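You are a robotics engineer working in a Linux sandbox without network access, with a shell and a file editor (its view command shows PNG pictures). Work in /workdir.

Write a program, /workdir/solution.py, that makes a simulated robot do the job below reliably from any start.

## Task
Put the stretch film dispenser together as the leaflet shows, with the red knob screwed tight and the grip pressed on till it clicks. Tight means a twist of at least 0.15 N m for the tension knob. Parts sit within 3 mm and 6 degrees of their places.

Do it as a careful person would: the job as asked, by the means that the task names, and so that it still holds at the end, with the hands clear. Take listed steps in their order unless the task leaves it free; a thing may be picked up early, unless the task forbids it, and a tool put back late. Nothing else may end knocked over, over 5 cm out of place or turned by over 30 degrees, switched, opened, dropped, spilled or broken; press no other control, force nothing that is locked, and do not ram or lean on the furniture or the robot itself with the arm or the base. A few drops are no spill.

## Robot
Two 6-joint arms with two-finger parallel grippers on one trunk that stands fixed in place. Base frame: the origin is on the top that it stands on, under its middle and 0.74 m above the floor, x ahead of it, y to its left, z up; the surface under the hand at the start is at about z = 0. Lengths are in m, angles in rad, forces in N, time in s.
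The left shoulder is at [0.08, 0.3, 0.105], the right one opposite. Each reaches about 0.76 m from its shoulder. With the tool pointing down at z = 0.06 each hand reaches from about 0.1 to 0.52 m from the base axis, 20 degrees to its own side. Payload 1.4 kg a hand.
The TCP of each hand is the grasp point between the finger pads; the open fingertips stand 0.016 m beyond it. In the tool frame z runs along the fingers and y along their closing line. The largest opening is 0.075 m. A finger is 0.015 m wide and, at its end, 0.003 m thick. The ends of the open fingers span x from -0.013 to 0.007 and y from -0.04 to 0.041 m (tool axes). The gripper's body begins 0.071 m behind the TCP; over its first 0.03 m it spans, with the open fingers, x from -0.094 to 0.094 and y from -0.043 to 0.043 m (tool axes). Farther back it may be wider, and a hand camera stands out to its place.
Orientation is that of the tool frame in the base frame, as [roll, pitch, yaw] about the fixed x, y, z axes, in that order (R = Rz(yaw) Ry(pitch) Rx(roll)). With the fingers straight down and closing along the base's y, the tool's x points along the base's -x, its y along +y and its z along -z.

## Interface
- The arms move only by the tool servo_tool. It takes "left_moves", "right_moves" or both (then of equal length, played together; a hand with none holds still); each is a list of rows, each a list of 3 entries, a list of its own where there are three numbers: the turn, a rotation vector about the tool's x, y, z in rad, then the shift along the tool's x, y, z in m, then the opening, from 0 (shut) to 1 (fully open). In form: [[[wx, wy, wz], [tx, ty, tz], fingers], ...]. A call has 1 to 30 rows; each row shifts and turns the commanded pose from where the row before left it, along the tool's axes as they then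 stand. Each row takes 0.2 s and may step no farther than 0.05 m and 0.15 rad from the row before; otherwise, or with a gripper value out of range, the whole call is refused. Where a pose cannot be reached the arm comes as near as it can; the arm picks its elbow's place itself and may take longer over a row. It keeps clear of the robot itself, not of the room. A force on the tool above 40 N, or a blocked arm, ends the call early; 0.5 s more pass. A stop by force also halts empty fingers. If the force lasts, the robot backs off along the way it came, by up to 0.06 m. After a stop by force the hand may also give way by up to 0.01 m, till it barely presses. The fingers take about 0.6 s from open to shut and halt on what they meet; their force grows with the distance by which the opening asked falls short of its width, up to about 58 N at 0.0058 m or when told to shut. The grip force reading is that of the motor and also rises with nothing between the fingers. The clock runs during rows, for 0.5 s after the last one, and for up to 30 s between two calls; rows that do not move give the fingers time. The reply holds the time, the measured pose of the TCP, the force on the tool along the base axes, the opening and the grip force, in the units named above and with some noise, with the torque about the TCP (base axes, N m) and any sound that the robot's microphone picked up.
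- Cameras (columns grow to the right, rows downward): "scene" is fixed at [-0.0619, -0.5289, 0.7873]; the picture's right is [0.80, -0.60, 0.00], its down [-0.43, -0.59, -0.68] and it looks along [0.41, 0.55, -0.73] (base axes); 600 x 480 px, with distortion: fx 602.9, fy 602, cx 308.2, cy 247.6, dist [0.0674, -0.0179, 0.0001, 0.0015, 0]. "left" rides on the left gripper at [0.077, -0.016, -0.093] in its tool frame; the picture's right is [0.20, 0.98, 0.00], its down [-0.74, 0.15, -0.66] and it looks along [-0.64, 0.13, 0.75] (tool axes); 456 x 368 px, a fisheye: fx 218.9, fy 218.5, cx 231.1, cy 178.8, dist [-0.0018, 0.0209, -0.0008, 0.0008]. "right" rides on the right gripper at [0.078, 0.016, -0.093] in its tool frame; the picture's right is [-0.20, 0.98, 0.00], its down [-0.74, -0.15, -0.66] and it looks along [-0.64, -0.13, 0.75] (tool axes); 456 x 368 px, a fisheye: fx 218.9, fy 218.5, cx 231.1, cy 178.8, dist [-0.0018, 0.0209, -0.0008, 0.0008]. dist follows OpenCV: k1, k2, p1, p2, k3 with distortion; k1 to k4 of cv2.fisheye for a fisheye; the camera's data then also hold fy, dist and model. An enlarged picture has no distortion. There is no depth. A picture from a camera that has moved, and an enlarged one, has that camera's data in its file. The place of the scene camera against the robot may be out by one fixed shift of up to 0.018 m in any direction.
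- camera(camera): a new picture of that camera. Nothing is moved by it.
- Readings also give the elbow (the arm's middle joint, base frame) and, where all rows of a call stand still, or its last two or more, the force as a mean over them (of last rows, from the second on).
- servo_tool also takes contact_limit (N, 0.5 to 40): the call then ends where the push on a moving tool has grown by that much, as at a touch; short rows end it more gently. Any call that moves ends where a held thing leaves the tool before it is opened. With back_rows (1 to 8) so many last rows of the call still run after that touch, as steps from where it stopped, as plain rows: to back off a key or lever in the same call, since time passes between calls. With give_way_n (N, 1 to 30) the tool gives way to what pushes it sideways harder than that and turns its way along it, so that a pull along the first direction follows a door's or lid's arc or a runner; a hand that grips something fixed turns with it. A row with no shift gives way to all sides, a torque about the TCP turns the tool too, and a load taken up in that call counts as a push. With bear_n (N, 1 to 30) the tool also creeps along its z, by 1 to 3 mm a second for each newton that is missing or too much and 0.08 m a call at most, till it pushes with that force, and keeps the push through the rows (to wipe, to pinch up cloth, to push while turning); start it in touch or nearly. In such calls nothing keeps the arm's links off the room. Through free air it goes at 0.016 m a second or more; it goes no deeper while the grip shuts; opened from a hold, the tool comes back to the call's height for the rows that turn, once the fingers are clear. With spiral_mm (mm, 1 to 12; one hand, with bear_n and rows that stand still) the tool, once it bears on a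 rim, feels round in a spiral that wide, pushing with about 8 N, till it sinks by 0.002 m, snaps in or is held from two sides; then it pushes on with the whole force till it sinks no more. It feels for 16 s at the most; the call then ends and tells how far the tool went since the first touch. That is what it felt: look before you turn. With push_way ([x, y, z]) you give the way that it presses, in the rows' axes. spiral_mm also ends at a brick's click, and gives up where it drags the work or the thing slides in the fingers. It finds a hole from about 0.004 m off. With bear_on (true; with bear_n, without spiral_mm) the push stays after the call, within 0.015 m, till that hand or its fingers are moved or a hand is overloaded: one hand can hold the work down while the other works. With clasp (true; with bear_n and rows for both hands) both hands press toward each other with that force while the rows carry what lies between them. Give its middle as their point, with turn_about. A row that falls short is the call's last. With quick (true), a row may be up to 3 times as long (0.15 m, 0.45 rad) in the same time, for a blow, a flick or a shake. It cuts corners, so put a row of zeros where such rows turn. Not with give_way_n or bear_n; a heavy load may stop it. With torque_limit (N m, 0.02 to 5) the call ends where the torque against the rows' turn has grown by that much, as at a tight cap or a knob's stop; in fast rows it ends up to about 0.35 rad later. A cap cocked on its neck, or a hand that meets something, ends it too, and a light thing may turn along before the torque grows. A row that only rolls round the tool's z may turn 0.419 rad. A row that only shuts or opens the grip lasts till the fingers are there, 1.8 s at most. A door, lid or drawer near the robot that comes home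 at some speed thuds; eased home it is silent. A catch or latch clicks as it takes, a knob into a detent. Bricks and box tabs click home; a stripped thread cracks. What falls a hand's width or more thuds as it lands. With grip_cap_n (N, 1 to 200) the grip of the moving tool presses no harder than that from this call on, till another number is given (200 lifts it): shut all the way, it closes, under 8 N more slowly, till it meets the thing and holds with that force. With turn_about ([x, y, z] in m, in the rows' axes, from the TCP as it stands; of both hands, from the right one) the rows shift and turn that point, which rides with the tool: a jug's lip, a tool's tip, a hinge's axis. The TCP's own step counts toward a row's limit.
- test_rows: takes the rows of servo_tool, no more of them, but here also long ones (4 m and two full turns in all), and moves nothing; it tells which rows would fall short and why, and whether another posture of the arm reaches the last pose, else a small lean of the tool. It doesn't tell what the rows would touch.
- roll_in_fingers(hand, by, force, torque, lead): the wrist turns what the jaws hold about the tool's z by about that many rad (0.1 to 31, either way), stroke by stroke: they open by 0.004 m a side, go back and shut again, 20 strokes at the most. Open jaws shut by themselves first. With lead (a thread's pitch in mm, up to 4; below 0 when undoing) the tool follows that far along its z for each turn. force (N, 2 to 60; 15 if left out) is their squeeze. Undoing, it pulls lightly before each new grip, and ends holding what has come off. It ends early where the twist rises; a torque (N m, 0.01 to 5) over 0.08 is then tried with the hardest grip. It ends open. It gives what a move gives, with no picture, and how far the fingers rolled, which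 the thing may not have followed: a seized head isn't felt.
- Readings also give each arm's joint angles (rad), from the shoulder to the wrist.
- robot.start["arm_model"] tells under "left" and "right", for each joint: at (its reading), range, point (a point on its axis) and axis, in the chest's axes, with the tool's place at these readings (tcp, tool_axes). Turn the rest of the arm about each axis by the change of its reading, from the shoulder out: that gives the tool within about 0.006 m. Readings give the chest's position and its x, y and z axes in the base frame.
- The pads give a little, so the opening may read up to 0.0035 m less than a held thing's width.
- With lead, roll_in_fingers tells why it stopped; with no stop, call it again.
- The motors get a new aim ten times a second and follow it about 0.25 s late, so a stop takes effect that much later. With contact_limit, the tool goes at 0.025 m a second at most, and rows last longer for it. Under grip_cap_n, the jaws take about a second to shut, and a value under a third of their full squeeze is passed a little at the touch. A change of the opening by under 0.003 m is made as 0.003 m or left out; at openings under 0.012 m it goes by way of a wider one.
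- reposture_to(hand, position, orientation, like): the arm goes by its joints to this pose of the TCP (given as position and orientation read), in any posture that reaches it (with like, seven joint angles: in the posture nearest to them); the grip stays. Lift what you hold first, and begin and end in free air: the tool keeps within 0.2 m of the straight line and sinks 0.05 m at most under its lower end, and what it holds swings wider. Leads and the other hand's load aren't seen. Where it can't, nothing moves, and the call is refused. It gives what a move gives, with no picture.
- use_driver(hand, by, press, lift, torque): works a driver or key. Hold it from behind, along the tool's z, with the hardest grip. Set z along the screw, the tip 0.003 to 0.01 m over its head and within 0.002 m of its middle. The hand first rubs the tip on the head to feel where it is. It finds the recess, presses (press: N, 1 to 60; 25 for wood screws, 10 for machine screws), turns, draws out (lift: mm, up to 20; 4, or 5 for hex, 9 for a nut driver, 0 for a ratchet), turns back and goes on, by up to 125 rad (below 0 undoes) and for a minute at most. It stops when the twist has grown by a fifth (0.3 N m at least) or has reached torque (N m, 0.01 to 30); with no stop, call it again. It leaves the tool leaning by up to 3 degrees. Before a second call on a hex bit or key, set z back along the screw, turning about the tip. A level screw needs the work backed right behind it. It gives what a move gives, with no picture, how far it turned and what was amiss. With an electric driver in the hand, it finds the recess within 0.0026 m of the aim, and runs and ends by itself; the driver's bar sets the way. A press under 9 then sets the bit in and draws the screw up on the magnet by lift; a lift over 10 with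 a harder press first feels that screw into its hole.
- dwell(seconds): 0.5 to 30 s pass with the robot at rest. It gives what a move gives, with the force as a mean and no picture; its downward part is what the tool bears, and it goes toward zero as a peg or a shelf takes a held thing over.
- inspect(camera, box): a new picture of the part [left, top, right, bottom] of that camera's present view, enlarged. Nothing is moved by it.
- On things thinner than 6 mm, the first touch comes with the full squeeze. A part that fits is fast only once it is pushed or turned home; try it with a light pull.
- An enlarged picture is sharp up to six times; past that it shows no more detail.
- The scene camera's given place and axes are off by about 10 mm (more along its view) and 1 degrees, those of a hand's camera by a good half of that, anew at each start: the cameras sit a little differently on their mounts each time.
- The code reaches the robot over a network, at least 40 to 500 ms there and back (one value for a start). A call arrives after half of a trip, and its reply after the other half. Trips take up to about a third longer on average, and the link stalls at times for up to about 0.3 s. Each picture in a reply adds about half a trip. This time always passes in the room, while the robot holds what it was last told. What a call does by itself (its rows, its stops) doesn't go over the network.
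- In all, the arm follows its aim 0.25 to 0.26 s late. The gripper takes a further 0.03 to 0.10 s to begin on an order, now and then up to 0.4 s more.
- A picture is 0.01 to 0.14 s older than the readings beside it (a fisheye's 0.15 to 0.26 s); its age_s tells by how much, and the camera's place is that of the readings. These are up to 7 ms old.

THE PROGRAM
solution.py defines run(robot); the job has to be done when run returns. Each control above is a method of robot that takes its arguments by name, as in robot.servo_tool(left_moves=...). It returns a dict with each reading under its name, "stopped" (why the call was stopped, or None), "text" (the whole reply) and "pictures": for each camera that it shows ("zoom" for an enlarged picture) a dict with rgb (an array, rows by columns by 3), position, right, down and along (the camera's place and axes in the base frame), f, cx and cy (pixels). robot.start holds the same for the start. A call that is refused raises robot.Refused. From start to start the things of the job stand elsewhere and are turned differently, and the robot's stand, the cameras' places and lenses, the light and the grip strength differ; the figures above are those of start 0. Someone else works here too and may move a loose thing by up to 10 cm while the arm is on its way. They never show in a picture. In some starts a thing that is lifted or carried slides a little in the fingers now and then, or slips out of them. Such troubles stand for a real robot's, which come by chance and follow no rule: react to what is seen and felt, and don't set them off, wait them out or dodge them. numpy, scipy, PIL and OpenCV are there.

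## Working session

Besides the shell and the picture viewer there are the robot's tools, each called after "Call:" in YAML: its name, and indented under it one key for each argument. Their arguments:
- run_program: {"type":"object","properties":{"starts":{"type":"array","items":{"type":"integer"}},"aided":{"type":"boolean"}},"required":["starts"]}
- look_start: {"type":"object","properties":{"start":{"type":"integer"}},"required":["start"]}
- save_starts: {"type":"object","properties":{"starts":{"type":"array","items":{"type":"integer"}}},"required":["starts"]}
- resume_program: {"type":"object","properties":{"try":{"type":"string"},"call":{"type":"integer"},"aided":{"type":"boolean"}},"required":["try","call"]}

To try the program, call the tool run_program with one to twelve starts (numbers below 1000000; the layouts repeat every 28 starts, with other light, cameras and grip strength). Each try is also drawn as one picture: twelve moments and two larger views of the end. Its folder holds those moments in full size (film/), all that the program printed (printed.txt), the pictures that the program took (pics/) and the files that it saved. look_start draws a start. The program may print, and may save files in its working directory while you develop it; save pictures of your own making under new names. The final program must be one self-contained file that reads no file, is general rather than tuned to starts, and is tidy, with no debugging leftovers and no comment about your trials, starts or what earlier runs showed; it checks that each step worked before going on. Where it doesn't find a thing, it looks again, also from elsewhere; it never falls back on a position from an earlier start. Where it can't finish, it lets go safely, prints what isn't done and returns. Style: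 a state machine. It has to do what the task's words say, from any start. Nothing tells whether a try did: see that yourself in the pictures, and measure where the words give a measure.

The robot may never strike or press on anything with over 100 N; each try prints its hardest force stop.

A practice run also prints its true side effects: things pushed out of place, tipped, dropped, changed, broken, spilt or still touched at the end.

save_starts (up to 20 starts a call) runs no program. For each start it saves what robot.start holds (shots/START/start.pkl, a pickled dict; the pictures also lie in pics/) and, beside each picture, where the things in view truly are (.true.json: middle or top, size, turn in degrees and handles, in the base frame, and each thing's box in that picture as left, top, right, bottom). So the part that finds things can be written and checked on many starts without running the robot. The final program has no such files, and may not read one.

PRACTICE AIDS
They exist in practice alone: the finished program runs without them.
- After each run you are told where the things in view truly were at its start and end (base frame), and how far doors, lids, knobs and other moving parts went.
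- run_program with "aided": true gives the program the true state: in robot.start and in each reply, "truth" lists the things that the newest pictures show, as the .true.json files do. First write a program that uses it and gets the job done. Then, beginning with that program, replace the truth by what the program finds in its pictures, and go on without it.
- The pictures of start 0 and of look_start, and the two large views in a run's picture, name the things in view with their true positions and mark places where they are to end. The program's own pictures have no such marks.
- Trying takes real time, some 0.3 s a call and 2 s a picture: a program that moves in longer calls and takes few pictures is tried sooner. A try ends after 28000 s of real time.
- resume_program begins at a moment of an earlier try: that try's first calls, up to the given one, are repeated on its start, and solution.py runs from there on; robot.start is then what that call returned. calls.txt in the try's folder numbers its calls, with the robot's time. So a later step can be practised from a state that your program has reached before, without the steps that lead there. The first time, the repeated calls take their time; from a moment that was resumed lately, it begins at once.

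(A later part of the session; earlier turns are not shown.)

```bash
cd /workdir && cat src/c_vision.py src/d_arm.py
```

```text
# ---------------------------------------------------------------- pictures

class View:
    """One picture with its lens. Points are in the camera's axes."""

    def __init__(self, data):
        self.rgb = data["rgb"]
        self.size = np.array(self.rgb.shape[1::-1])
        axes = np.array([data["right"], data["down"], data["along"]]).T
        self.given = pose(data["position"], Rotation.from_matrix(axes).as_matrix())
        self.f = np.array([data["f"], data.get("fy", data["f"])])
        self.centre = np.array([data["cx"], data["cy"]])
        self.dist = np.array(data.get("dist", np.zeros(5)), float)
        self.fisheye = data.get("model") == "fisheye"
        self.smooth = cv2.GaussianBlur(self.rgb.astype(np.float32), (0, 0), 0.8) + 12
        self.log = np.log(self.smooth)
        self.light = self.log.mean(axis=2)
        chroma = self.log @ CHROMA.T
        grey = (norm(chroma) < 0.2) & (self.light > 3.8) & (self.light < 5.4)
        self.chroma = chroma - (np.median(chroma[grey], axis=0) if grey.sum() > 100 else 0)

    def project(self, P):
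        k = self.dist
        if self.fisheye:
            r = norm(P[:, :2]) + 1e-12
            t = np.arctan2(r, P[:, 2])
            t = t * (1 + k[0] * t ** 2 + k[1] * t ** 4 + k[2] * t ** 6 + k[3] * t ** 8)
            return P[:, :2] * (t / r)[:, None] * self.f + self.centre
        x, y = (P[:, :2] / np.maximum(P[:, 2:], 0.003)).T
        r2 = np.minimum(x * x + y * y, 2.0)
        g = 1 + k[0] * r2 + k[1] * r2 ** 2 + k[4] * r2 ** 3
        return np.c_[x * g + 2 * k[2] * x * y + k[3] * (r2 + 2 * x * x),
                     y * g + k[2] * (r2 + 2 * y * y) + 2 * k[3] * x * y] * self.f + self.centre

    def rays(self, uv):
        K = np.array([[self.f[0], 0, self.centre[0]], [0, self.f[1], self.centre[1]], [0, 0, 1]])
        undo = cv2.fisheye.undistortPoints if self.fisheye else cv2.undistortPoints
        xy = undo(np.asarray(uv, float).reshape(-1, 1, 2), K, self.dist).reshape(-1, 2)
        return unit(np.c_[xy, np.ones(len(xy))])

    def shows(self, uv, margin=3):
        return ((uv > margin) & (uv < self.size - 1 - margin)).all(axis=1)

    def mask(self, bodies, grow=0):
        """The pixels that these convex bodies fill."""
        out = np.zeros(self.light.shape, np.uint8)
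        for body in bodies:
            if body[:, 2].max() > 0.01:
                uv = self.project(body)
                cv2.fillConvexPoly(out, np.round(np.clip(uv[hull(uv)], -2e4, 2e4) * 8).astype(np.int32), 1, shift=3)
        return cv2.dilate(out, np.ones((2 * grow + 1,) * 2, np.uint8)) > 0

    def strength(self, tone):
        """How strongly each pixel has this tone."""
        if tone == "dark":
            return np.where(norm(self.chroma) < 0.2, -self.light, -9)
        hue, spread = HUES[tone]
        off = wrap(np.arctan2(self.chroma[..., 1], self.chroma[..., 0]) - hue * DEG)
        return norm(self.chroma) * (np.abs(off) < spread * DEG)


def hull(uv):
    return cv2.convexHull(uv.astype(np.float32), returnPoints=False)[:, 0]


def within(polygon, points, margin):
    side = np.roll(polygon, -1, axis=0) - polygon
    out = unit(np.c_[side[:, 1], -side[:, 0]])
    return (points @ out.T - (out * polygon).sum(axis=1)).max(axis=1) < margin


def bodies_of(shape, T):
    return [apply(T, body) for _, body in shape]


def outline(view, shape, T, hidden):
    """Points along the visible outline of a shape: (tone, shape points, pixels, outward normals) a body.

    Bodies of one tone merge, later bodies cover earlier ones, and one without a tone only covers."""
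    placed = bodies_of(shape, T)
    flat = [view.project(P) for P in placed]
    hulls = [hull(uv) for uv in flat]
    found = []
    for k, ((tone, body), P, uv, a) in enumerate(zip(shape, placed, flat, hulls)):
        if tone is None or len(a) < 3:
            continue
        b = np.roll(a, -1)
        side = uv[b] - uv[a]
        ends = np.r_[0, np.cumsum(norm(side))]
        s = np.arange(2, ends[-1], max(4, ends[-1] / 3000))
        i = np.searchsorted(ends, s) - 1
        t = ((s - ends[i]) / (ends[i + 1] - ends[i]))[:, None]
        pixels = uv[a[i]] + side[i] * t
        t = t * P[a[i], 2:] / (t * P[a[i], 2:] + (1 - t) * P[b[i], 2:])
        points = body[a[i]] * (1 - t) + body[b[i]] * t
        keep = view.shows(pixels) & (apply(T, points)[:, 2] > 0.02)
        keep[keep] = ~hidden[tuple(pixels[keep].astype(int).T[::-1])]
        for j, (other, _) in enumerate(shape):
            if j != k and (j > k or other == tone) and keep.any() and len(hulls[j]) > 2:
                keep[keep] = ~within(flat[j][hulls[j]], pixels[keep], -0.3 if other == tone else 3)
        if keep.any():
            found.append((tone, points[keep], pixels[keep], unit(np.c_[side[i, 1], -side[i, 0]])[keep]))
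    return found


def find_edges(view, tone, pixels, normals, reach):
    """How far along each normal the edge of a thing of this tone lies, and how clear it is (0 to 1)."""
    s = np.arange(-reach - 4, reach + 4.1, 0.5)
    along = np.c_[-normals[:, 1], normals[:, 0]]
    grids = [((pixels + along * a)[:, None] + normals[:, None] * s[:, None]).astype(np.float32) for a in (-1.5, 0, 1.5)]
    colour = np.mean([cv2.remap(view.smooth, g[..., 0], g[..., 1], cv2.INTER_LINEAR, borderMode=cv2.BORDER_REPLICATE)
                      for g in grids], axis=0)
    drop = np.log(np.roll(colour, 2, axis=1) / np.roll(colour, -2, axis=1)) / 2
    if tone == "steel":
        score = 0.5 * norm(drop)
    elif tone == "dark":
        score = -drop.mean(axis=2)
    else:
        score = drop @ (level(HUES[tone][0] * DEG)[:2] @ CHROMA)
    if tone == "green":
        score = np.maximum(score, 0.15 * norm(drop))
    peak = (score > np.roll(score, 1, axis=1)) & (score >= np.roll(score, -1, axis=1)) & (np.abs(s) <= reach)
    best = np.argmax(np.minimum(score, 0.04 + 0.25 * score) * peak * np.exp(-0.8 * (s / reach) ** 2), axis=1)
    rows = np.arange(len(pixels))
    clear = np.clip((score[rows, best] - 0.008) / 0.022, 0, 1) * peak[rows, best]
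    near = np.clip(best[:, None] + np.arange(-5, 6), 0, len(s) - 1)
    patch = colour[rows[:, None], near]
    slope = np.maximum((np.diff(patch, axis=1) * unit(patch[:, -1] - patch[:, 0])[:, None]).sum(axis=2), 0) ** 2
    return s[best] + slope @ np.arange(-2.25, 2.3, 0.5) / (slope.sum(axis=1) + 1e-9), clear


class Fit:
    """A shape's pose T in the camera's axes, found by laying its outline on the edges in the views.

    leeway holds how far it may be from `expected` along and about its own axes; cover holds bodies in front of it.
    support is the share of the visible outline that lies on edges."""

    def __init__(self, views, shape, expected, leeway, cover=(), start=None, reach=0.02):
        self.T = expected if start is None else start
        self.support, self.shares, self.points = 0.0, {}, 0
        hidden = [view.mask(cover, 2 + int(0.006 * view.f[0])) for view in views]
        x = untwist(inv(expected) @ self.T)
        for share in (1, 0.7, 0.5, 0.3, 0.2, 0.1, 0, 0):
            rows = []
            for view, mask in zip(views, hidden):
                span = int(max(3, reach * share * view.f[0]))
                for tone, points, pixels, normals in outline(view, shape, self.T, mask):
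                    off, clear = find_edges(view, tone, pixels, normals, span)
                    flat = [view.project(apply(expected @ twist(x + d), points)) for d in np.r_[np.eye(6), np.zeros((1, 6))] * 1e-6]
                    slopes = np.array([((uv - flat[6]) * normals).sum(axis=1) for uv in flat[:6]]).T * 1e6
                    rows.append((slopes, off, clear, np.full(len(off), max(0.9, span / 4)), np.full(len(off), tone)))
            if sum(len(row[1]) for row in rows) < 12:
                return
            J, off, clear, width, tones = (np.concatenate(column) for column in zip(*rows))
            step, stiff = np.zeros(6), np.diag(1 / np.square(leeway))
            for slack in (3, 2, 1.5, 1, 1, 1):
                weight = clear / (1 + ((off - J @ step) / (width * slack)) ** 2) ** 2 / 4
                self.information = J.T @ (J * weight[:, None]) + stiff
                step = np.linalg.solve(self.information, J.T @ (weight * off) - stiff @ x)
            x = x + step
            self.T = expected @ twist(x)
        on_edge = (np.abs(off - J @ step) < 1.5) & (clear > 0.3)
        self.support, self.points = on_edge.mean(), int(on_edge.sum())
        self.shares = {tone: on_edge[tones == tone].mean() for tone in set(tones)}


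def slide_onto(view, shape, tone, T, cover, reach):
    """Turn a pose about the camera, by up to reach, to where the shape's bodies of this tone best cover it."""
    inner = view.mask(bodies_of([part for part in shape if part[0] == tone], T))
    if not inner.any():
        return T
    value, hidden = view.strength(tone), view.mask(cover)
    if tone == "dark":
        value = np.clip((value - np.percentile(value[~hidden], 40) - 0.3) * 5, -1, 1)
    else:
        value = np.clip((value - 0.22) * 8, -1, 1)
    value[hidden] = 0
    rim = cv2.dilate(inner.astype(np.uint8), np.ones((17, 17), np.uint8)) > 0
    r = int(reach * view.f[0]) + 1
    match = cv2.matchTemplate(np.pad(value.astype(np.float32), r), (2.0 * inner - rim).astype(np.float32), cv2.TM_CCORR)
    shift = np.array(np.unravel_index(match.argmax(), match.shape))[::-1] - r
    middle = np.argwhere(inner).mean(axis=0)[::-1]
    return pose(R=swing(*view.rays([middle, middle + shift]))) @ T


def patches(view, tone, hidden):
    """Connected patches of a tone, cut at several strengths, as masks."""
    value = view.strength(tone)
    cuts = np.arange(-4.9, -3.2, 0.13) if tone == "dark" else (0.14, 0.22, 0.32, 0.48)
    for cut in cuts:
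        mask = cv2.morphologyEx(((value > cut) & ~hidden).astype(np.uint8), cv2.MORPH_OPEN, np.ones((2, 2), np.uint8))
        for contour in cv2.findContours(mask, cv2.RETR_EXTERNAL, cv2.CHAIN_APPROX_NONE)[0]:
            if 25 < cv2.contourArea(contour) < 0.6 * mask.size:
                yield cv2.drawContours(np.zeros_like(mask), [contour], -1, 1, -1) > 0


# ---------------------------------------------------------------- the arms

class Setback(Exception):
    """A step did not work."""


class Chain:
    """An arm's kinematics. Its fourth reading is the third joint; the third reading never moves."""

    JOINTS = [0, 1, 3, 4, 5, 6]

    def __init__(self, start, side):
        model, chest = start["arm_model"][side], np.array(start["chest position"])
        self.at = np.array(model["at"])[self.JOINTS]
        self.range = np.array(model["range"])[self.JOINTS]
        self.points = np.array(model["point"])[self.JOINTS] + chest
        self.axes = unit(np.array(model["axis"])[self.JOINTS])
        self.tool = pose(model["tcp"] + chest, Rotation.from_matrix(np.array(model["tool_axes"]).T).as_matrix())
        self.wrist = self.points[5] + self.axes[5] * ((self.points[4] - self.points[5]) @ self.axes[5])
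        self.wrist_in_tool = apply(inv(self.tool), self.wrist)

    def forward(self, q):
        T = np.eye(4)
        for point, axis, angle in zip(self.points, self.axes, q - self.at):
            T = T @ turn_about(point, rot(axis * angle))
        return T @ self.tool

    def inverse(self, T):
        P, A, across = self.points, self.axes, self.axes[1]
        wrist = apply(T, self.wrist_in_tool)
        swivel = angle_about(A[0], self.wrist - P[0], wrist - P[0])
        back = rot(-A[0] * swivel)
        wrist, turn = P[0] + back @ (wrist - P[0]), back @ T[:3, :3] @ self.tool[:3, :3].T
        pitch = angle_about(across, A[5], turn @ A[5])
        span = wrist - rot(across * pitch) @ (self.wrist - P[3]) - P[1]
        upper, fore = P[2] - P[1], P[3] - P[2]
        a, b, c = norm([upper, fore, span])
        if not abs(a - b) < c < a + b:
            return None
        elbow = np.arccos((c * c - a * a - b * b) / (2 * a * b)) - angle_about(across, upper, fore)
        shoulder = angle_about(across, upper + rot(across * elbow) @ fore, span)
        turn = rot(-across * pitch) @ turn
        sideways = angle_about(A[4], A[5], turn @ A[5])
        roll = angle_about(A[5], across, rot(-A[4] * sideways) @ turn @ across)
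        middle = self.range.mean(axis=1)
        return middle + wrap(self.at + [swivel, shoulder, elbow, pitch - shoulder - elbow, sideways, roll] - middle)


def straight(start, goal, step=0.02, turn=0.08):
    w, d = rotvec(inv(start) @ goal), goal[:3, 3] - start[:3, 3]
    n = int(max(norm(d) / step, norm(w) / turn)) + 1
    return [pose(start[:3, 3] + d * t, start[:3, :3] @ rot(w * t)) for t in np.arange(1, n + 1) / n]


def raised(T, by):
    return pose(Z * by) @ T


class Arm:
    """One arm with its camera. Poses are true ones: the joints' offsets are allowed for."""

    def __init__(self, robot, readings, side):
        self.robot, self.readings, self.side = robot, readings, side
        self.chain = Chain(robot.start, side)
        self.base = self.chain.points[0]
        self.outward = np.sign(self.base[1])
        self.offsets = np.zeros(6)
        self.lens = View(robot.start["pictures"][side])
        self.given_mount = self.mount = inv(self.read_pose) @ self.lens.given
        self.opening = FULL_OPENING
        self.load, self.held = None, None
        self.clicked = False

    def read(self, name):
        return np.array(self.readings[f"{self.side}_{name}"])

    @property
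    def read_pose(self):
        return pose(self.read("position"), Rotation.from_euler("xyz", self.read("orientation")).as_matrix())

    @property
    def width(self):
        return float(self.read("grip_width"))

    @property
    def tool(self):
        return self.chain.forward(self.chain.inverse(self.read_pose) + self.offsets)

    @property
    def load_shape(self):
        """The held part's shape; the rubber grip is flattened between the fingers."""
        across, squash = self.held[1, :3], max(0, 1 - (self.width + 0.0005) / GRIP.width) * (self.load is GRIP)
        return moved(self.load.shape, pose(R=np.eye(3) - squash * np.outer(across, across)))

    def joints(self, T):
        q = self.chain.inverse(T)
        return None if q is None else q - self.offsets

    def slack(self, T):
        """How far the joints stay from their ends at this pose."""
        q = self.joints(T)
        return -1.0 if q is None else min((q - self.chain.range[:, 0]).min(), (self.chain.range[:, 1] - q).min())

    def bearing(self, point):
        return heading(point - self.base)

    def arc(self, start, goal):
        """The poses along an even move of the joints."""
        a, b = self.chain.inverse(start), self.chain.inverse(goal)
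        n = int(np.abs(b - a) @ [16, 14, 12, 10, 8, 8] * 0.6) + 1
        while True:
            path = [start] + [self.chain.forward(a + (b - a) * t) for t in np.arange(1, n + 1) / n]
            steps = np.array([untwist(inv(p) @ q) for p, q in zip(path, path[1:])])
            excess = max(norm(steps[:, :3]).max() / 0.032, norm(steps[:, 3:]).max() / 0.13)
            if excess <= 1:
                return path[1:]
            n = int(n * excess) + 1

    def play(self, rows, **limits):
        """Run rows; tells whether they all ran."""
        for first in range(0, len(rows), 30):
            reply = self.robot.servo_tool(**{self.side + "_moves": rows[first:first + 30]}, **limits)
            self.readings.update(reply)
            self.clicked |= "click" in reply["text"]
            if self.load and self.width < self.load.width - 0.012:
                kind, self.load = self.load, None
                raise Setback(f"the {kind.name} is not in the hand")
            if reply["stopped"] or "out of reach" in reply["text"]:
                return False
        return True

    def row(self, step=np.eye(4)):
        return [list(rotvec(step)), list(step[:3, 3]), 0.0 if self.load else self.opening / FULL_OPENING]

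    def follow(self, path, rest=0, **limits):
        """Take the tool through these poses, and rest for some rows."""
        joints = [self.joints(T) for T in path]
        if any(q is None for q in joints):
            raise Setback("a pose is out of reach")
        poses = [self.read_pose]
        for q in joints:
            poses += straight(poses[-1], self.chain.forward(q), 0.045, 0.145)
        return self.play([self.row(inv(a) @ b) for a, b in zip(poses, poses[1:])] + [self.row()] * rest, **limits)

    def line(self, goal, step=0.02, rest=0, **limits):
        return self.follow(straight(self.tool, goal, step), rest, **limits)

    def settle(self, goal, within=0.0005, tries=4, point=TIP):
        """Nudge the tool against its friction until a point of it is where the goal has it."""
        for _ in range(tries):
            if norm(apply(self.tool, point) - apply(goal, point)) < within:
                break
            self.line(goal, rest=1)

    def open(self, opening):
        self.load, self.opening = None, opening
        self.play([self.row()] * 2)

    def shut(self, kind, squeeze):
        self.load = kind
        self.play([self.row()] * 3, grip_cap_n=squeeze)

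    def look(self, points=None, margin=0.0):
        """A picture, enlarged round these points if any are given; None if they are out of view."""
        if points is None:
            data = self.robot.camera(camera=self.side)["pictures"][self.side]
        else:
            near = apply(inv(self.tool @ self.mount), points)
            uv, grow = self.lens.project(near), 4 + margin * self.lens.f[0] / norm(near.mean(axis=0))
            low, high = np.maximum(uv.min(axis=0) - grow, 0), np.minimum(uv.max(axis=0) + grow, self.lens.size)
            if (high - low).min() < 16:
                return None
            data = self.robot.inspect(camera=self.side, box=[int(v) for v in np.r_[low, high]])["pictures"]["zoom"]
        view = View(data)
        view.joints = self.chain.inverse(view.given @ inv(self.given_mount))
        view.tool = self.chain.forward(view.joints + self.offsets)
        view.camera = view.tool @ self.mount
        view.fingers = bodies_of(finger_shape(self.width), inv(self.mount))
        return view
```

```bash
cd /workdir && cat src/e_room.py src/f_sight.py
```

```text
# ---------------------------------------------------------------- room to move

def distance(points, solid):
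    """From points to an upright rounded block (x, half length, half width, rounding, bottom, top)."""
    x, length, width, rounding, low, high = solid
    side = np.hypot(np.maximum(np.abs(points[:, 0] - x) - length, 0), np.maximum(np.abs(points[:, 1]) - width, 0)) - rounding
    up = np.maximum(low - points[:, 2], points[:, 2] - high)
    return (np.hypot(np.maximum(side, 0), np.maximum(up, 0)) + np.minimum(np.maximum(side, up), 0)).min()


class Room:
    """Where the things are, and the ways for a hand between them."""

    def __init__(self):
        self.loose = {}
        self.fitted = []
        self.frame = None
        self.floor = BOARD + SPINDLE_TOP

    def things(self):
        """Each known thing with its pose."""
        known = dict(self.loose)
        if self.frame is not None:
            known.update({kind: self.frame @ seat_of(kind) for kind in self.fitted})
            known[FRAME] = self.frame
        return known

    def gap(self, points, skip=()):
        """The least distance from points to the things, and to the tub and the leaflet behind the board."""
        gaps = [1.0]
        for kind, T in self.things().items():
            if kind not in skip:
                local = apply(inv(T), points)
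                gaps += [distance(local, solid) for solid in kind.solids]
        if self.frame is not None:
            ahead, aside, z = self.frame[0, 3] + 0.177 - points[:, 0], points[:, 1] - self.frame[1, 3], points[:, 2]
            gaps += [np.max([ahead + 0.005, aside + 0.29, z - 0.08], axis=0).min(),
                     np.max([0.94 * (ahead + 0.36 * z), -0.26 - aside, z - 0.27], axis=0).min()]
        return min(gaps)

    def clearance(self, arm, T, opening, skip=(), flying=False, load=None):
        """How clear the hand is at a pose; below zero if it collides or is out of reach.

        Only while flying do the fingers and the load have to keep off the board."""
        if arm.slack(T) < 0.07:
            return -1.0
        body = apply(T, HAND_POINTS)
        points = apply(T, np.vstack([HAND_POINTS, finger_points(round(opening, 3))] + ([] if load is None else [load])))
        own_base = distance(points - arm.base * [1, 1, 0], (0, 0, 0, 0.07, 0, 0.16))
        gaps = [self.gap(points, skip), own_base, (points if flying else body)[:, 2].min() - self.floor]
        if self.frame is not None:
            rods = apply(inv(T) @ self.frame, ROD_POINTS[:, :3])
            gaps += [(norm(rods - np.clip(rods, *block)) - ROD_POINTS[:, 3]).min() for block in HAND_BLOCKS]
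        return min(gaps)

    def flight(self, arm, T):
        if arm.load is None:
            return self.clearance(arm, T, arm.opening, flying=True)
        return self.clearance(arm, T, arm.load.width, flying=True, load=apply(arm.held, arm.load.corners[::6]))

    def travel(self, arm, goal, rest=0):
        """Go to a pose through free air, over the things where that is needed."""
        start, best = arm.tool, (0.001, None)
        for height in (0, 0.08, 0.12, 0.16, 0.2, 0.24, 0.28, 0.32):
            up, over = self.aloft(arm, start, height), self.aloft(arm, goal, height)
            if up is None or over is None:
                continue
            path = (straight(start, up, 0.03) if up is not start else []) + arm.arc(up, over)
            path += straight(over, goal, 0.025) if over is not goal else []
            gaps = np.array([self.flight(arm, T) for T in [start] + path])
            places = np.array([T[:3, 3] for T in [start] + path])
            wanted = np.minimum(gaps[0] + 0.2 * norm(places - places[0]), gaps[-1] + 0.2 * norm(places - places[-1]))
            if (gaps >= np.minimum(wanted - 0.003, 0.025)).all():
                best = (1.0, path)
                break
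            best = max(best, (gaps[1:].min(), path), key=lambda pair: pair[0])
        if best[1] is None:
            raise Setback(f"there is no free way for the {arm.side} arm")
        if not arm.follow(best[1], rest):
            raise Setback(f"the {arm.side} arm was stopped on its way")

    @staticmethod
    def aloft(arm, T, height):
        """The pose at this height at least, leaning outward as far as the arm needs."""
        if T[2, 3] >= height:
            return T
        across = np.cross(level(arm.bearing(T[:3, 3])), Z)
        for lean in np.arange(0, 50, 5) * DEG:
            higher = pose([T[0, 3], T[1, 3], height], rot(across * lean) @ T[:3, :3])
            if arm.slack(higher) > 0.12:
                return higher
        return None

    def vantages(self, arm, target, distances, tilts, ahead, clear):
        """Free poses from which the camera sees a point, `ahead` degrees off the tool's z toward the fingertips."""
        found = []
        for far in distances:
            for tilt in tilts:
                for turn in range(-60, 61, 15):
                    R = tool_axes(arm.bearing(target) + turn * DEG, tilt * DEG)
                    T = pose(target - R @ (far * rot(-Y * ahead * DEG) @ Z + arm.mount[:3, 3]), R)
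                    if arm.slack(T) > 0.15 and self.flight(arm, T) > clear:
                        found.append(T)
        return found


# ---------------------------------------------------------------- finding things

def resting_poses(kind):
    """The ways in which a thing can rest on the board at the origin; a lying one has its z along x."""
    poses = [] if kind is GRIP else [pose(Z * BOARD)]
    if kind in (BLACK_PLUG, ORANGE_PLUG, KNOB):
        poses.append(pose(Z * (BOARD + kind.height), rot(X * np.pi)))
    if kind not in (FRAME, DISC, COLLAR):
        poses.append(pose([-kind.height / 2, 0, BOARD + kind.radius], rot(Y * (np.pi / 2 + 0.025 * (kind is GRIP)))))
    return poses


def lies(T):
    return abs(T[2, 2]) < 0.7


def on_level(view, pixels, z):
    """Where the rays through pixels meet a level plane."""
    rays = view.rays(pixels) @ view.camera[:3, :3].T
    return view.camera[:3, 3] + rays * ((z - view.camera[2, 3]) / np.minimum(rays[:, 2:], -0.02))


def sightings(view, kind, cover):
    """Likely places of a thing in a wide picture, best first; each is a list of poses that it may have there."""
    hidden, to_camera, found = view.mask(cover, 2), inv(view.camera), []
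    for patch in patches(view, kind.tone, hidden):
        pixels = np.argwhere(patch)[:, ::-1]
        for rest in resting_poses(kind):
            height = apply(rest, kind.middle)[2]
            ground = on_level(view, pixels[::1 + len(pixels) // 300], height)
            middle = np.median(ground, axis=0)
            if not (0.0 < middle[0] < 0.58 and abs(middle[1]) < 0.7):
                continue
            along = heading(np.linalg.eigh(np.cov(ground[:, :2].T))[1][:, 1])
            turns = (0, -0.3, 0.3, np.pi / 2) if kind is FRAME or lies(rest) else (0,)
            for turn in turns:
                T = pose(middle * [1, 1, 0], rot(Z * (along + turn))) @ rest
                drawn = view.mask(bodies_of(kind.shape, to_camera @ T)) & ~hidden
                overlap = (drawn & patch).sum() / (drawn | patch).sum()
                if overlap > 0.4:
                    found.append((overlap, T))
    places = []
    for overlap, T in sorted(found, key=lambda pair: -pair[0]):
        place = next((p for p in places if norm((apply(T, kind.middle) - apply(p[0], kind.middle))[:2]) < 0.03), None)
        if place is None:
            places.append([T])
        elif all(abs(T[2, 2] - U[2, 2]) > 0.5 for U in place):
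            place.append(T)
    return places[:4]


def stands_out(view, tone, bodies, cover):
    """Whether the picture has this tone where the bodies are, more than round them."""
    free = ~view.mask(cover, 3)
    inner = view.mask(bodies)
    rim = view.mask(bodies, 10) & ~inner & free
    if (inner & free).sum() < 200 or rim.sum() < 50:
        return False
    if tone == "dark":
        return np.percentile(view.light[rim], 65) - np.median(view.light[inner & free]) > 0.25
    return (view.strength(tone)[inner & free] > 0.15).mean() > 0.45


def match(view, shape, T, axes, leeway, cover, reach=0.025, slide=None):
    """Fit a shape that is expected at T; leeway is in `axes`. Gives the fit, with its pose as .pose."""
    local, expected = moved(shape, inv(axes) @ T), inv(view.camera) @ axes
    start = expected
    if slide:
        slid = slide_onto(view, local, shape[0][0], expected, cover, slide)[:3, 3]
        up = expected[:3, 2]
        start = pose(slid * (expected[:3, 3] @ up) / (slid @ up), expected[:3, :3])
    fit = Fit([view], local, expected, leeway, cover, start, reach)
    fit.pose = view.camera @ fit.T @ inv(axes) @ T
    return fit


def match_resting(view, kind, poses, cover):
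    """Fit a loose part that rests near one of these poses; None if it is not there."""
    best = (0.6, None)
    for T in poses:
        middle = apply(T, kind.middle)
        for turn in (0, np.pi) if lies(T) else (0, np.pi / 9, -np.pi / 9) if kind is KNOB else (0,):
            for slide in (0.2, None):
                fit = match(view, kind.shape, turn_about(middle, rot(Z * turn)) @ T, pose(middle),
                            [0.03, 0.03, 0.005, 0.015, 0.015, 0.3], cover, 0.04, slide)
                afloat = apply(fit.pose, kind.corners)[:, 2].min() - BOARD
                merit = fit.support - (afloat / 0.03) ** 2 + 0.03 * T[2, 2]
                if merit > best[0] and fit.points > 40 and stands_out(view, kind.tone, bodies_of(kind.shape, inv(view.camera) @ fit.pose), cover):
                    best = (merit, fit)
    return best[1]


def fit_fingers(arm):
    """Find how the camera truly sits against the fingers; tells whether that worked."""
    shape, tips = finger_shape(arm.width), box([0.004, -0.009], [-0.045, 0.045], [0.016, -0.01])
    view = arm.look(apply(arm.tool, tips), 0.008)
    local, expected, fits = moved(shape, pose(-TIP)), inv(arm.given_mount) @ pose(TIP), []
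    for depth in (0, -0.007, 0.007, -0.014, 0.014):
        start = raised(expected, depth)
        start = pose(slide_onto(view, local, "dark", start, [], 0.12)[:3, 3], expected[:3, :3])
        fits.append(Fit([view], local, expected, [0.008] * 3 + [0.008] * 3, start=start, reach=0.03))
    best = max(fits, key=lambda fit: fit.support)
    if best.support > 0.7:
        arm.mount = arm.finger_mount = pose(TIP) @ inv(best.T)
    return best.support > 0.7


def calibrate(arms, sights, frame):
    """Set the joints' offsets so that all sights of the frame agree; gives its pose and the sights' misfits."""
    def unpack(x):
        mounts = [turn_about(TIP, rot(x[9 + 9 * k:12 + 9 * k])) @ arm.finger_mount for k, arm in enumerate(arms)]
        return pose([x[0], x[1], BOARD], rot(Z * x[2])), [x[3 + 9 * k:9 + 9 * k] for k in range(len(arms))], mounts

    def misfits(x):
        T, offsets, mounts = unpack(x)
        return np.array([untwist(inv(T) @ arms[k].chain.forward(joints + offsets[k]) @ mounts[k] @ seen)
                         for k, joints, seen in sights]) / ([0.0015] * 3 + [0.006] * 3)

    spread = np.r_[[10] * 3, ([0.04] * 6 + [0.008] * 3) * len(arms)]
    x = np.r_[frame[:2, 3], heading(frame[:3, 0]), np.zeros(9 * len(arms))]
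    x = least_squares(lambda x: np.r_[misfits(x).ravel(), x / spread], x, loss="soft_l1", f_scale=2, x_scale=0.01).x
    frame, offsets, mounts = unpack(x)
    for arm, offset, mount in zip(arms, offsets, mounts):
        arm.offsets, arm.mount = offset, mount
    return frame, norm(misfits(x))
```

```bash
cd /workdir && sed -n 1,340p src/g_job.py
```

```text
# ---------------------------------------------------------------- the job

MOST_STEPS, MOST_SETBACKS = 260, 14
TIGHT = 0.48


class Job:
    """A state machine: each state does one step, checks it and gives the next state."""

    def __init__(self, robot):
        self.robot, readings = robot, dict(robot.start)
        self.left, self.right = self.arms = [Arm(robot, readings, side) for side in ("left", "right")]
        self.room = Room()
        self.sights = []
        self.frame = self.kind = self.arm = self.spin = self.knob = None
        self.tight = self.pressed = False
        self.troubles, self.setbacks = (Setback, robot.Refused), 0

    def run(self):
        state = self.rise
        for _ in range(MOST_STEPS):
            try:
                state = state()
            except self.troubles as trouble:
                print("Setback:", trouble)
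                self.setbacks += 1
                state = self.recover if self.setbacks <= MOST_SETBACKS else None
            if state is None:
                break
        self.finish()

    # ---- looking

    def cover(self, arm, view, kind=None, T=None):
        """What may hide a thing at T, or else all that is known, as bodies in the camera's axes."""
        bodies = []
        for other, U in self.room.things().items():
            if other is FRAME and kind is not FRAME:
                bodies += bodies_of(frame_shape(self.room.fitted)[0 if T is None else 1:], U)
            elif other is not kind and other in self.room.loose:
                bodies += bodies_of(other.shape, U)
        if T is not None:
            eye = view.camera[:2, 3]
            bodies = [b for b in bodies if norm(b.mean(axis=0)[:2] - eye) < norm(apply(T, kind.middle)[:2] - eye) - 0.01]
        for holder in self.arms:
            if holder.load not in (None, kind):
                bodies += bodies_of(holder.load.shape, holder.tool @ holder.held)
        return view.fingers + [apply(inv(view.camera), b) for b in bodies]

    def see_frame(self, arm, T, rough=False, behind=()):
        """Fit the frame, which stands near T, maybe behind some bodies; None if it is not seen well."""
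        shape = frame_shape(self.room.fitted)
        view = arm.look(np.vstack(bodies_of(shape, T))[::5], 0.035 if rough else 0.008)
        if view is None:
            return None
        cover = self.cover(arm, view, FRAME, T) + [apply(inv(view.camera), body) for body in behind]
        if rough:
            fits = [match(view, shape, U, U, [0.03] * 3 + [0.08, 0.08, 0.2], cover, 0.06, 0.25)
                    for U in (T, T @ pose(R=rot(Z * np.pi)))]
        else:
            fits = [match(view, shape, T, T, [0.005] * 3 + [0.012, 0.012, 0.02], cover, reach) for reach in (0.02, 0.05, 0.09)]
        best = max(fits, key=lambda fit: fit.support)
        best.sight = (self.arms.index(arm), view.joints, inv(view.camera) @ best.pose)
        return best if best.support > 0.6 and best.points > 80 else None

    def see_loose(self, arm, kind, poses):
        """Measure a loose part that rests near one of these poses and note where it is; tells whether it was there."""
        view = arm.look(apply(poses[0], kind.corners), 0.015)
        fit = view and match_resting(view, kind, poses, self.cover(arm, view, kind, poses[0]))
        if fit:
            self.room.loose[kind] = fit.pose
        return bool(fit)

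    def see_neighbours(self, arm, kind):
        """Measure anew the loose parts that are near this one."""
        loose = self.room.loose
        near = [other for other in loose if other is not kind and norm(loose[other][:3, 3] - loose[kind][:3, 3]) < 0.16]
        view = near and arm.look()
        for other in near:
            fit = match_resting(view, other, [loose[other]], self.cover(arm, view, other, loose[other]))
            if fit:
                loose[other] = fit.pose

    def see_load(self, arm):
        """Measure how the part sits in the fingers; tells whether it is there."""
        kind, tool = arm.load, arm.tool
        view = arm.look(apply(tool @ arm.held, kind.corners), 0.008)
        if view is None or abs(arm.width - kind.width) > 0.008:
            return False
        fits = [match(view, arm.load_shape, view.tool @ arm.held, view.tool @ pose(TIP), [0.008, 0.002, 0.008, 0.015, 0.12, 0.015],
                      view.fingers, reach) for reach in (0.025, 0.08)]
        best = max(fits, key=lambda fit: fit.support)
        if best.support > 0.5:
            arm.held = inv(view.tool) @ best.pose
        return best.support > 0.5 or stands_out(view, kind.tone, bodies_of(kind.shape, inv(arm.mount) @ arm.held), view.fingers)

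    def see_from_side(self, arm, T):
        """The pose in the frame of the part that an arm holds near T, as the other arm's camera sees it."""
        kind, watcher = arm.load, self.other(arm)
        frame = self.see_frame(watcher, self.room.frame)
        view = frame and watcher.look(apply(frame.pose @ T, kind.corners), 0.012)
        if not view:
            return None
        expected = frame.pose @ T
        cover = view.fingers + bodies_of(finger_shape(arm.width), inv(view.camera) @ expected @ inv(arm.held))
        fit = max((match(view, arm.load_shape, expected, expected, [0.003] * 3 + [0.05, 0.05, 0.02], cover, reach)
                   for reach in (0.015, 0.04)), key=lambda fit: fit.support)
        return inv(frame.pose) @ fit.pose if fit.support > 0.6 and fit.points > 30 else None

    def see_fitted(self, arm, kind):
        """How far above its seat a part is; None if it is not seen near it."""
        frame = self.see_frame(arm, self.room.frame, behind=bodies_of(kind.shape, self.room.frame @ seat_of(kind)))
        seat = (frame.pose if frame else self.room.frame) @ seat_of(kind)
        view = arm.look(apply(seat, kind.corners), 0.02)
        if view is None:
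            return None
        cover, sideways = self.cover(arm, view, kind, seat), 0.0007 if frame else 0.004
        shape = [("steel", body) for _, body in (kind.shape[-1:] if kind is ORANGE_PLUG else kind.shape)]
        fit = max((match(view, shape, raised(seat, up), raised(seat, up), [sideways, sideways, 0.003, 0.01, 0.01, 0.01], cover, 0.012)
                   for up in np.arange(-0.003, 0.021, 0.003)), key=lambda fit: fit.support)
        return (inv(seat) @ fit.pose)[2, 3] if fit.support > 0.55 and fit.points > 40 else None

    def see_knob(self, arm):
        """Measure where the knob is on the spindle and how its lobes stand; tells whether it was seen."""
        view = arm.look(apply(self.knob, KNOB.corners), 0.008)
        shape = [("steel", body) for _, body in KNOB.shape]
        guesses = [self.knob @ pose(R=rot(Z * turn * DEG)) for turn in (0, -20, 20)]
        fit = view and max((match(view, shape, T, T, [0.002, 0.002, 0.003, 0.015, 0.015, 0.15], view.fingers, reach)
                            for T in guesses for reach in (0.015, 0.035)), key=lambda fit: fit.support)
        if fit and fit.support > 0.55:
            self.knob = levelled(fit.pose, KNOB.middle)
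        return bool(fit and fit.support > 0.55)

    def scan(self, arm, kinds):
        """Look for parts in a wide picture from where the hand is."""
        view = arm.look()
        for kind in kinds:
            self.room.loose.pop(kind, None)
        for kind in kinds:
            any(self.see_loose(arm, kind, poses) for poses in sightings(view, kind, self.cover(arm, view)))

    def lookouts(self, attempt):
        """Take the hands in turn to places that overlook the board; each attempt has other places."""
        reach, yaws = ((0.26, (10, -35)), (0.32, (-55, -12, 30)), (0.22, (45, -5, -50)))[attempt % 3]
        for arm in self.arms:
            for yaw in np.array(yaws) * DEG * arm.outward:
                place = pose(arm.base * [1, 1, 0] + reach * level(yaw), tool_axes(yaw, 15 * DEG))
                self.use(arm)
                self.room.travel(arm, self.room.aloft(arm, place, 0.235), rest=1)
                yield arm

    # ---- moving

    def park(self, arm, yaw=25, reach=0.24, lean=28):
        yaw = arm.outward * yaw * DEG
        home = pose(arm.base * [1, 1, 0] + reach * level(yaw) + Z * 0.26, tool_axes(yaw, lean * DEG))
        if norm(arm.tool[:3, 3] - home[:3, 3]) > 0.03:
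            self.room.travel(arm, home, rest=1)

    def use(self, arm):
        """Take the other arm out of this one's way."""
        other = self.other(arm)
        if other.tool[1, 3] * other.outward < 0.3:
            self.park(other)
        self.arm = arm

    def other(self, arm):
        return self.left if arm is self.right else self.right

    def watch(self, arm, target):
        """Bring the other arm's camera to where it sees a point from the side of this arm's own camera."""
        watcher = self.other(arm)
        hand = apply(arm.tool, np.vstack([HAND_POINTS, finger_points(FULL_OPENING)]))
        own = unit(target - (arm.tool @ arm.mount)[:3, 3])
        watcher.opening, best = FULL_OPENING, (0, None)
        for T in self.room.vantages(watcher, target, (0.26, 0.31), (32, 42), 28, 0.025):
            sight = target - (T @ watcher.mount)[:3, 3]
            apart = norm(apply(T, np.vstack([HAND_POINTS, TIP]))[:, None] - hand).min()
            merit = min(abs(np.cross(own, unit(sight))[2]), 0.75) - norm(sight) + min(watcher.slack(T), 0.4) / 4
            if apart > 0.06 and merit > best[0]:
                best = (merit, T)
        if best[1] is not None:
            self.room.travel(watcher, best[1], rest=1)
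        return best[1] is not None

    def sight_in(self, arm, mouth):
        """Measure the held part against its rod at this height; each camera is trusted across its line of sight."""
        self.check_load(arm)
        fit = self.see_frame(arm, self.room.frame)
        if fit:
            self.room.frame = levelled(fit.pose, seat_of(arm.load, mouth)[:3, 3])
        to_frame = inv(self.room.frame)
        own = to_frame @ arm.tool @ arm.held
        side = self.see_from_side(arm, own)
        if side is not None:
            lines = [unit(own[:3, 3] - (to_frame @ a.tool @ a.mount)[:3, 3]) for a in (arm, self.other(arm))]
            along = [np.outer(line, line) for line in lines]
            shift = [np.eye(3) - 0.97 * along[0] if fit else 0.03 * np.eye(3), np.eye(3) - 0.97 * along[1]]
            turn = [A + 0.1 * np.eye(3) for A in along]
            move = np.linalg.solve(sum(shift), shift[1] @ (side[:3, 3] - own[:3, 3]))
            lean = np.linalg.solve(sum(turn), turn[1] @ rotvec(swing(own[:3, 2], side[:3, 2])))
            arm.held = inv(to_frame @ arm.tool) @ pose(own[:3, 3] + move, rot(lean) @ own[:3, :3])

    def check_load(self, arm):
        if not self.see_load(arm):
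            raise Setback(f"the {arm.load.name} does not sit well in the hand")

    def on_rod(self, height, aside=(0, 0, 0)):
        """The tool's pose that has the held part on its rod, with its foot at this height."""
        return self.room.frame @ pose(aside) @ seat_of(self.kind, height) @ self.spin @ inv(self.arm.held)

    def foot(self):
        """The height in the frame of the held part's foot."""
        return (inv(self.room.frame) @ self.arm.tool @ self.arm.held)[2, 3]

    def enter(self, mouth):
        """Ease the held part over the tip at this height; where it catches, lift it and aim anew."""
        arm = self.arm
        for attempt in range(5):
            for _ in range(3):
                arm.line(self.on_rod(mouth + 0.015), 0.007, rest=1)
                self.sight_in(arm, mouth)
                off = inv(self.on_rod(self.foot()) @ arm.held) @ arm.tool @ arm.held
                if norm(off[:3, 3]) < 0.006 and norm(off[:2, 2]) < 4 * DEG:
                    break
            aside = 0.0015 * level(attempt * 2 * np.pi / 3) * (attempt > 1)
            for height in (0.011, 0.007, 0.003, -0.001, -0.005, -0.008):
                arm.line(self.on_rod(mouth + height, aside), 0.003)
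            if self.foot() < mouth - 0.004:
                return
            arm.line(raised(arm.tool, 0.015), 0.005)
        raise Setback(f"the {self.kind.name} does not go onto its rod")

    def lower(self, end):
        """Lower the held part along its rod; tells whether it got to this height."""
        arm, start = self.arm, self.foot()
        for height in np.linspace(start, end, 2 + int((start - end) / 0.02))[1:]:
            arm.line(self.on_rod(height), 0.005)
            if self.foot() > height + 0.008:
                return False
        return True

    def hover(self, kind, grasp, T, above):
        """The grasp, raised till the fingertips are this far above the part."""
        return raised(grasp, apply(T, kind.corners)[:, 2].max() + above - apply(grasp, TIP)[2])

    def overlook(self, arm, kind, grasp, T):
        """The pose over a grasp from which the part is looked at first."""
        return self.room.aloft(arm, grasp, self.hover(kind, grasp, T, 0.05)[2, 3])

    def grasps(self, arm, kind, T):
        """Free ways to grip a part that rests at T, best first, as (its pose, its pose in the hand)."""
        room, options, found = self.room, [], []
        bearing = arm.bearing(T[:3, 3])
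        if lies(T):
            point = apply(T, Z * kind.tip)
            for yaw in (heading(T[:3, 2]), heading(-T[:3, 2])):
                for tilt in np.array([0, -10, 10, -20, 20, -30, 32, 44]) * DEG:
                    R = tool_axes(yaw, tilt)
                    tip = point + R[:, 2] * (kind.width / 2 - 0.005 - 0.006 * abs(tilt)) / np.cos(tilt)
                    options.append((T, pose(tip - R @ TIP, R), abs(tilt) / DEG / 10))
        else:
            for spin in np.arange(0, 360, 60 if kind is KNOB else 12) * DEG:
                spun = T @ pose(R=rot(Z * spin))
                turn = abs(wrap(heading(spun[:3, 0]) - bearing)) / DEG
                for tilt in np.r_[kind.tilt + np.array([0, -4, 6, 12]) * DEG, np.array([2, 12, 44]) * DEG] if turn < 105 else []:
                    R = tool_axes(0, tilt)
                    options.append((spun, spun @ pose(Z * kind.tip - R @ TIP, R), turn / 25 + abs(tilt - kind.tilt) / DEG / 5))
        for spun, grasp, awkward in options:
            poses = [grasp, raised(grasp, 0.035), self.hover(kind, grasp, T, 0.008)]
            clear = min(room.clearance(arm, U, kind.opening, [kind]) for U in poses)
            over = self.overlook(arm, kind, grasp, T) if clear > 0.003 else None
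            if over is not None and room.clearance(arm, over, kind.opening, [kind]) > 0.008:
                found.append((min(clear, 0.016) * 1000 - awkward, spun, inv(grasp) @ spun))
        return [option[1:] for option in sorted(found, key=lambda option: -option[0])]

    def placings(self, arm, kind, held, poses, skip=()):
        """The free spins about the vertical for these poses of a held part, best first."""
        found = []
        for spin in np.arange(0, 360, 8) * DEG:
            tools = [turn_about(T[:3, 3], rot(Z * spin)) @ T @ inv(held) for T in poses]
            slack = min(arm.slack(T) for T in tools)
            if slack > 0.1:
                turn = abs(wrap(heading(np.cross(tools[0][:3, 1], Z)) - arm.bearing(tools[0][:3, 3])))
                clear = min(self.room.clearance(arm, T, kind.opening, skip) for T in tools)
                if clear > 0.003:
                    found.append((min(clear, 0.025) * 1000 - turn / DEG / 10 + min(slack, 0.25) * 20, spin))
        return [pose(R=rot(Z * spin)) for _, spin in sorted(found, reverse=True)]

    def plan_fitting(self, arm, kind, held):
        """The spin with which a part so held can go over its rod; None if there is none."""
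        heights = (kind.rod_top + 0.03, max(kind.seat, kind.rod_top - 0.05))
        poses = [self.room.frame @ seat_of(kind, height) for height in heights]
        return next(iter(self.placings(arm, kind, held, poses, self.room.fitted)), None)

    def fitter(self, kind):
        return self.right if kind is GRIP else self.left

    def fitting_grasp(self, kind, T):
        """A grasp of a part that rests at T with which it can be fitted; None if there is none."""
        arm = self.fitter(kind)
        return next((grasp for grasp in self.grasps(arm, kind, T)[:20] if self.plan_fitting(arm, kind, grasp[1]) is not None), None)

    def any_grasp(self, kind):
        """An arm and a grasp for a loose part; None if there is none."""
        return next(((arm, grasp) for arm in (self.right, self.left) for grasp in self.grasps(arm, kind, self.room.loose[kind])), None)

    def plan_pick(self):
        """The part to pick, the arm and the grasp. Parts that are in the way, or that the roll would box in, are moved first."""
        kind, loose = self.kind, self.room.loose
        spindle = apply(self.room.frame, X * SPINDLE_X)
        for other in PARTS[PARTS.index(ROLL) + 1:] if kind is ROLL else []:
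            choice = norm((apply(loose[other], other.middle) - spindle)[:2]) < 0.1 and self.any_grasp(other)
            if choice:
                return other, *choice
        grasp = self.fitting_grasp(kind, loose[kind])
        choice = (self.fitter(kind), grasp) if grasp else self.any_grasp(kind)
        if choice:
            return kind, *choice
        for other in sorted(set(loose) - {kind}, key=lambda other: norm(loose[other][:3, 3] - loose[kind][:3, 3])):
            choice = norm(loose[other][:3, 3] - loose[kind][:3, 3]) < 0.17 and self.any_grasp(other)
            if choice:
                return other, *choice
        raise Setback(f"the {kind.name} cannot be gripped where it is")

    def plan_relay(self, arm, kind):
        """A pose on the board for the held part, from which it can be fitted."""
        room, rest = self.room, resting_poses(kind)[0]
        if lies(rest):
            rest = rest @ pose(R=rot(Z * heading(arm.held[2, :3])))
        spots = [room.frame[:3, 3] * [1, 1, 0] + [x, y, 0] for x in np.arange(-0.06, 0.1, 0.03) for y in np.arange(-0.26, -0.1, 0.03)]
        spots.sort(key=lambda p: 0.1 * norm(p - self.fitter(kind).base) - min(room.gap(p[None] + Z * 0.017), 0.085))
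        for spot in spots:
            T = pose(spot) @ rest
            for spin in self.placings(arm, kind, arm.held, [T, raised(T, 0.04)])[:None if lies(rest) else 1]:
                turned = [turn_about(T[:3, 3], spin[:3, :3] @ rot(Z * more * DEG)) @ T for more in (0, -20, 20)]
                if all(self.fitting_grasp(kind, U) for U in turned):
                    return turned[0]
        raise Setback(f"there is no room to set the {kind.name} down")
```

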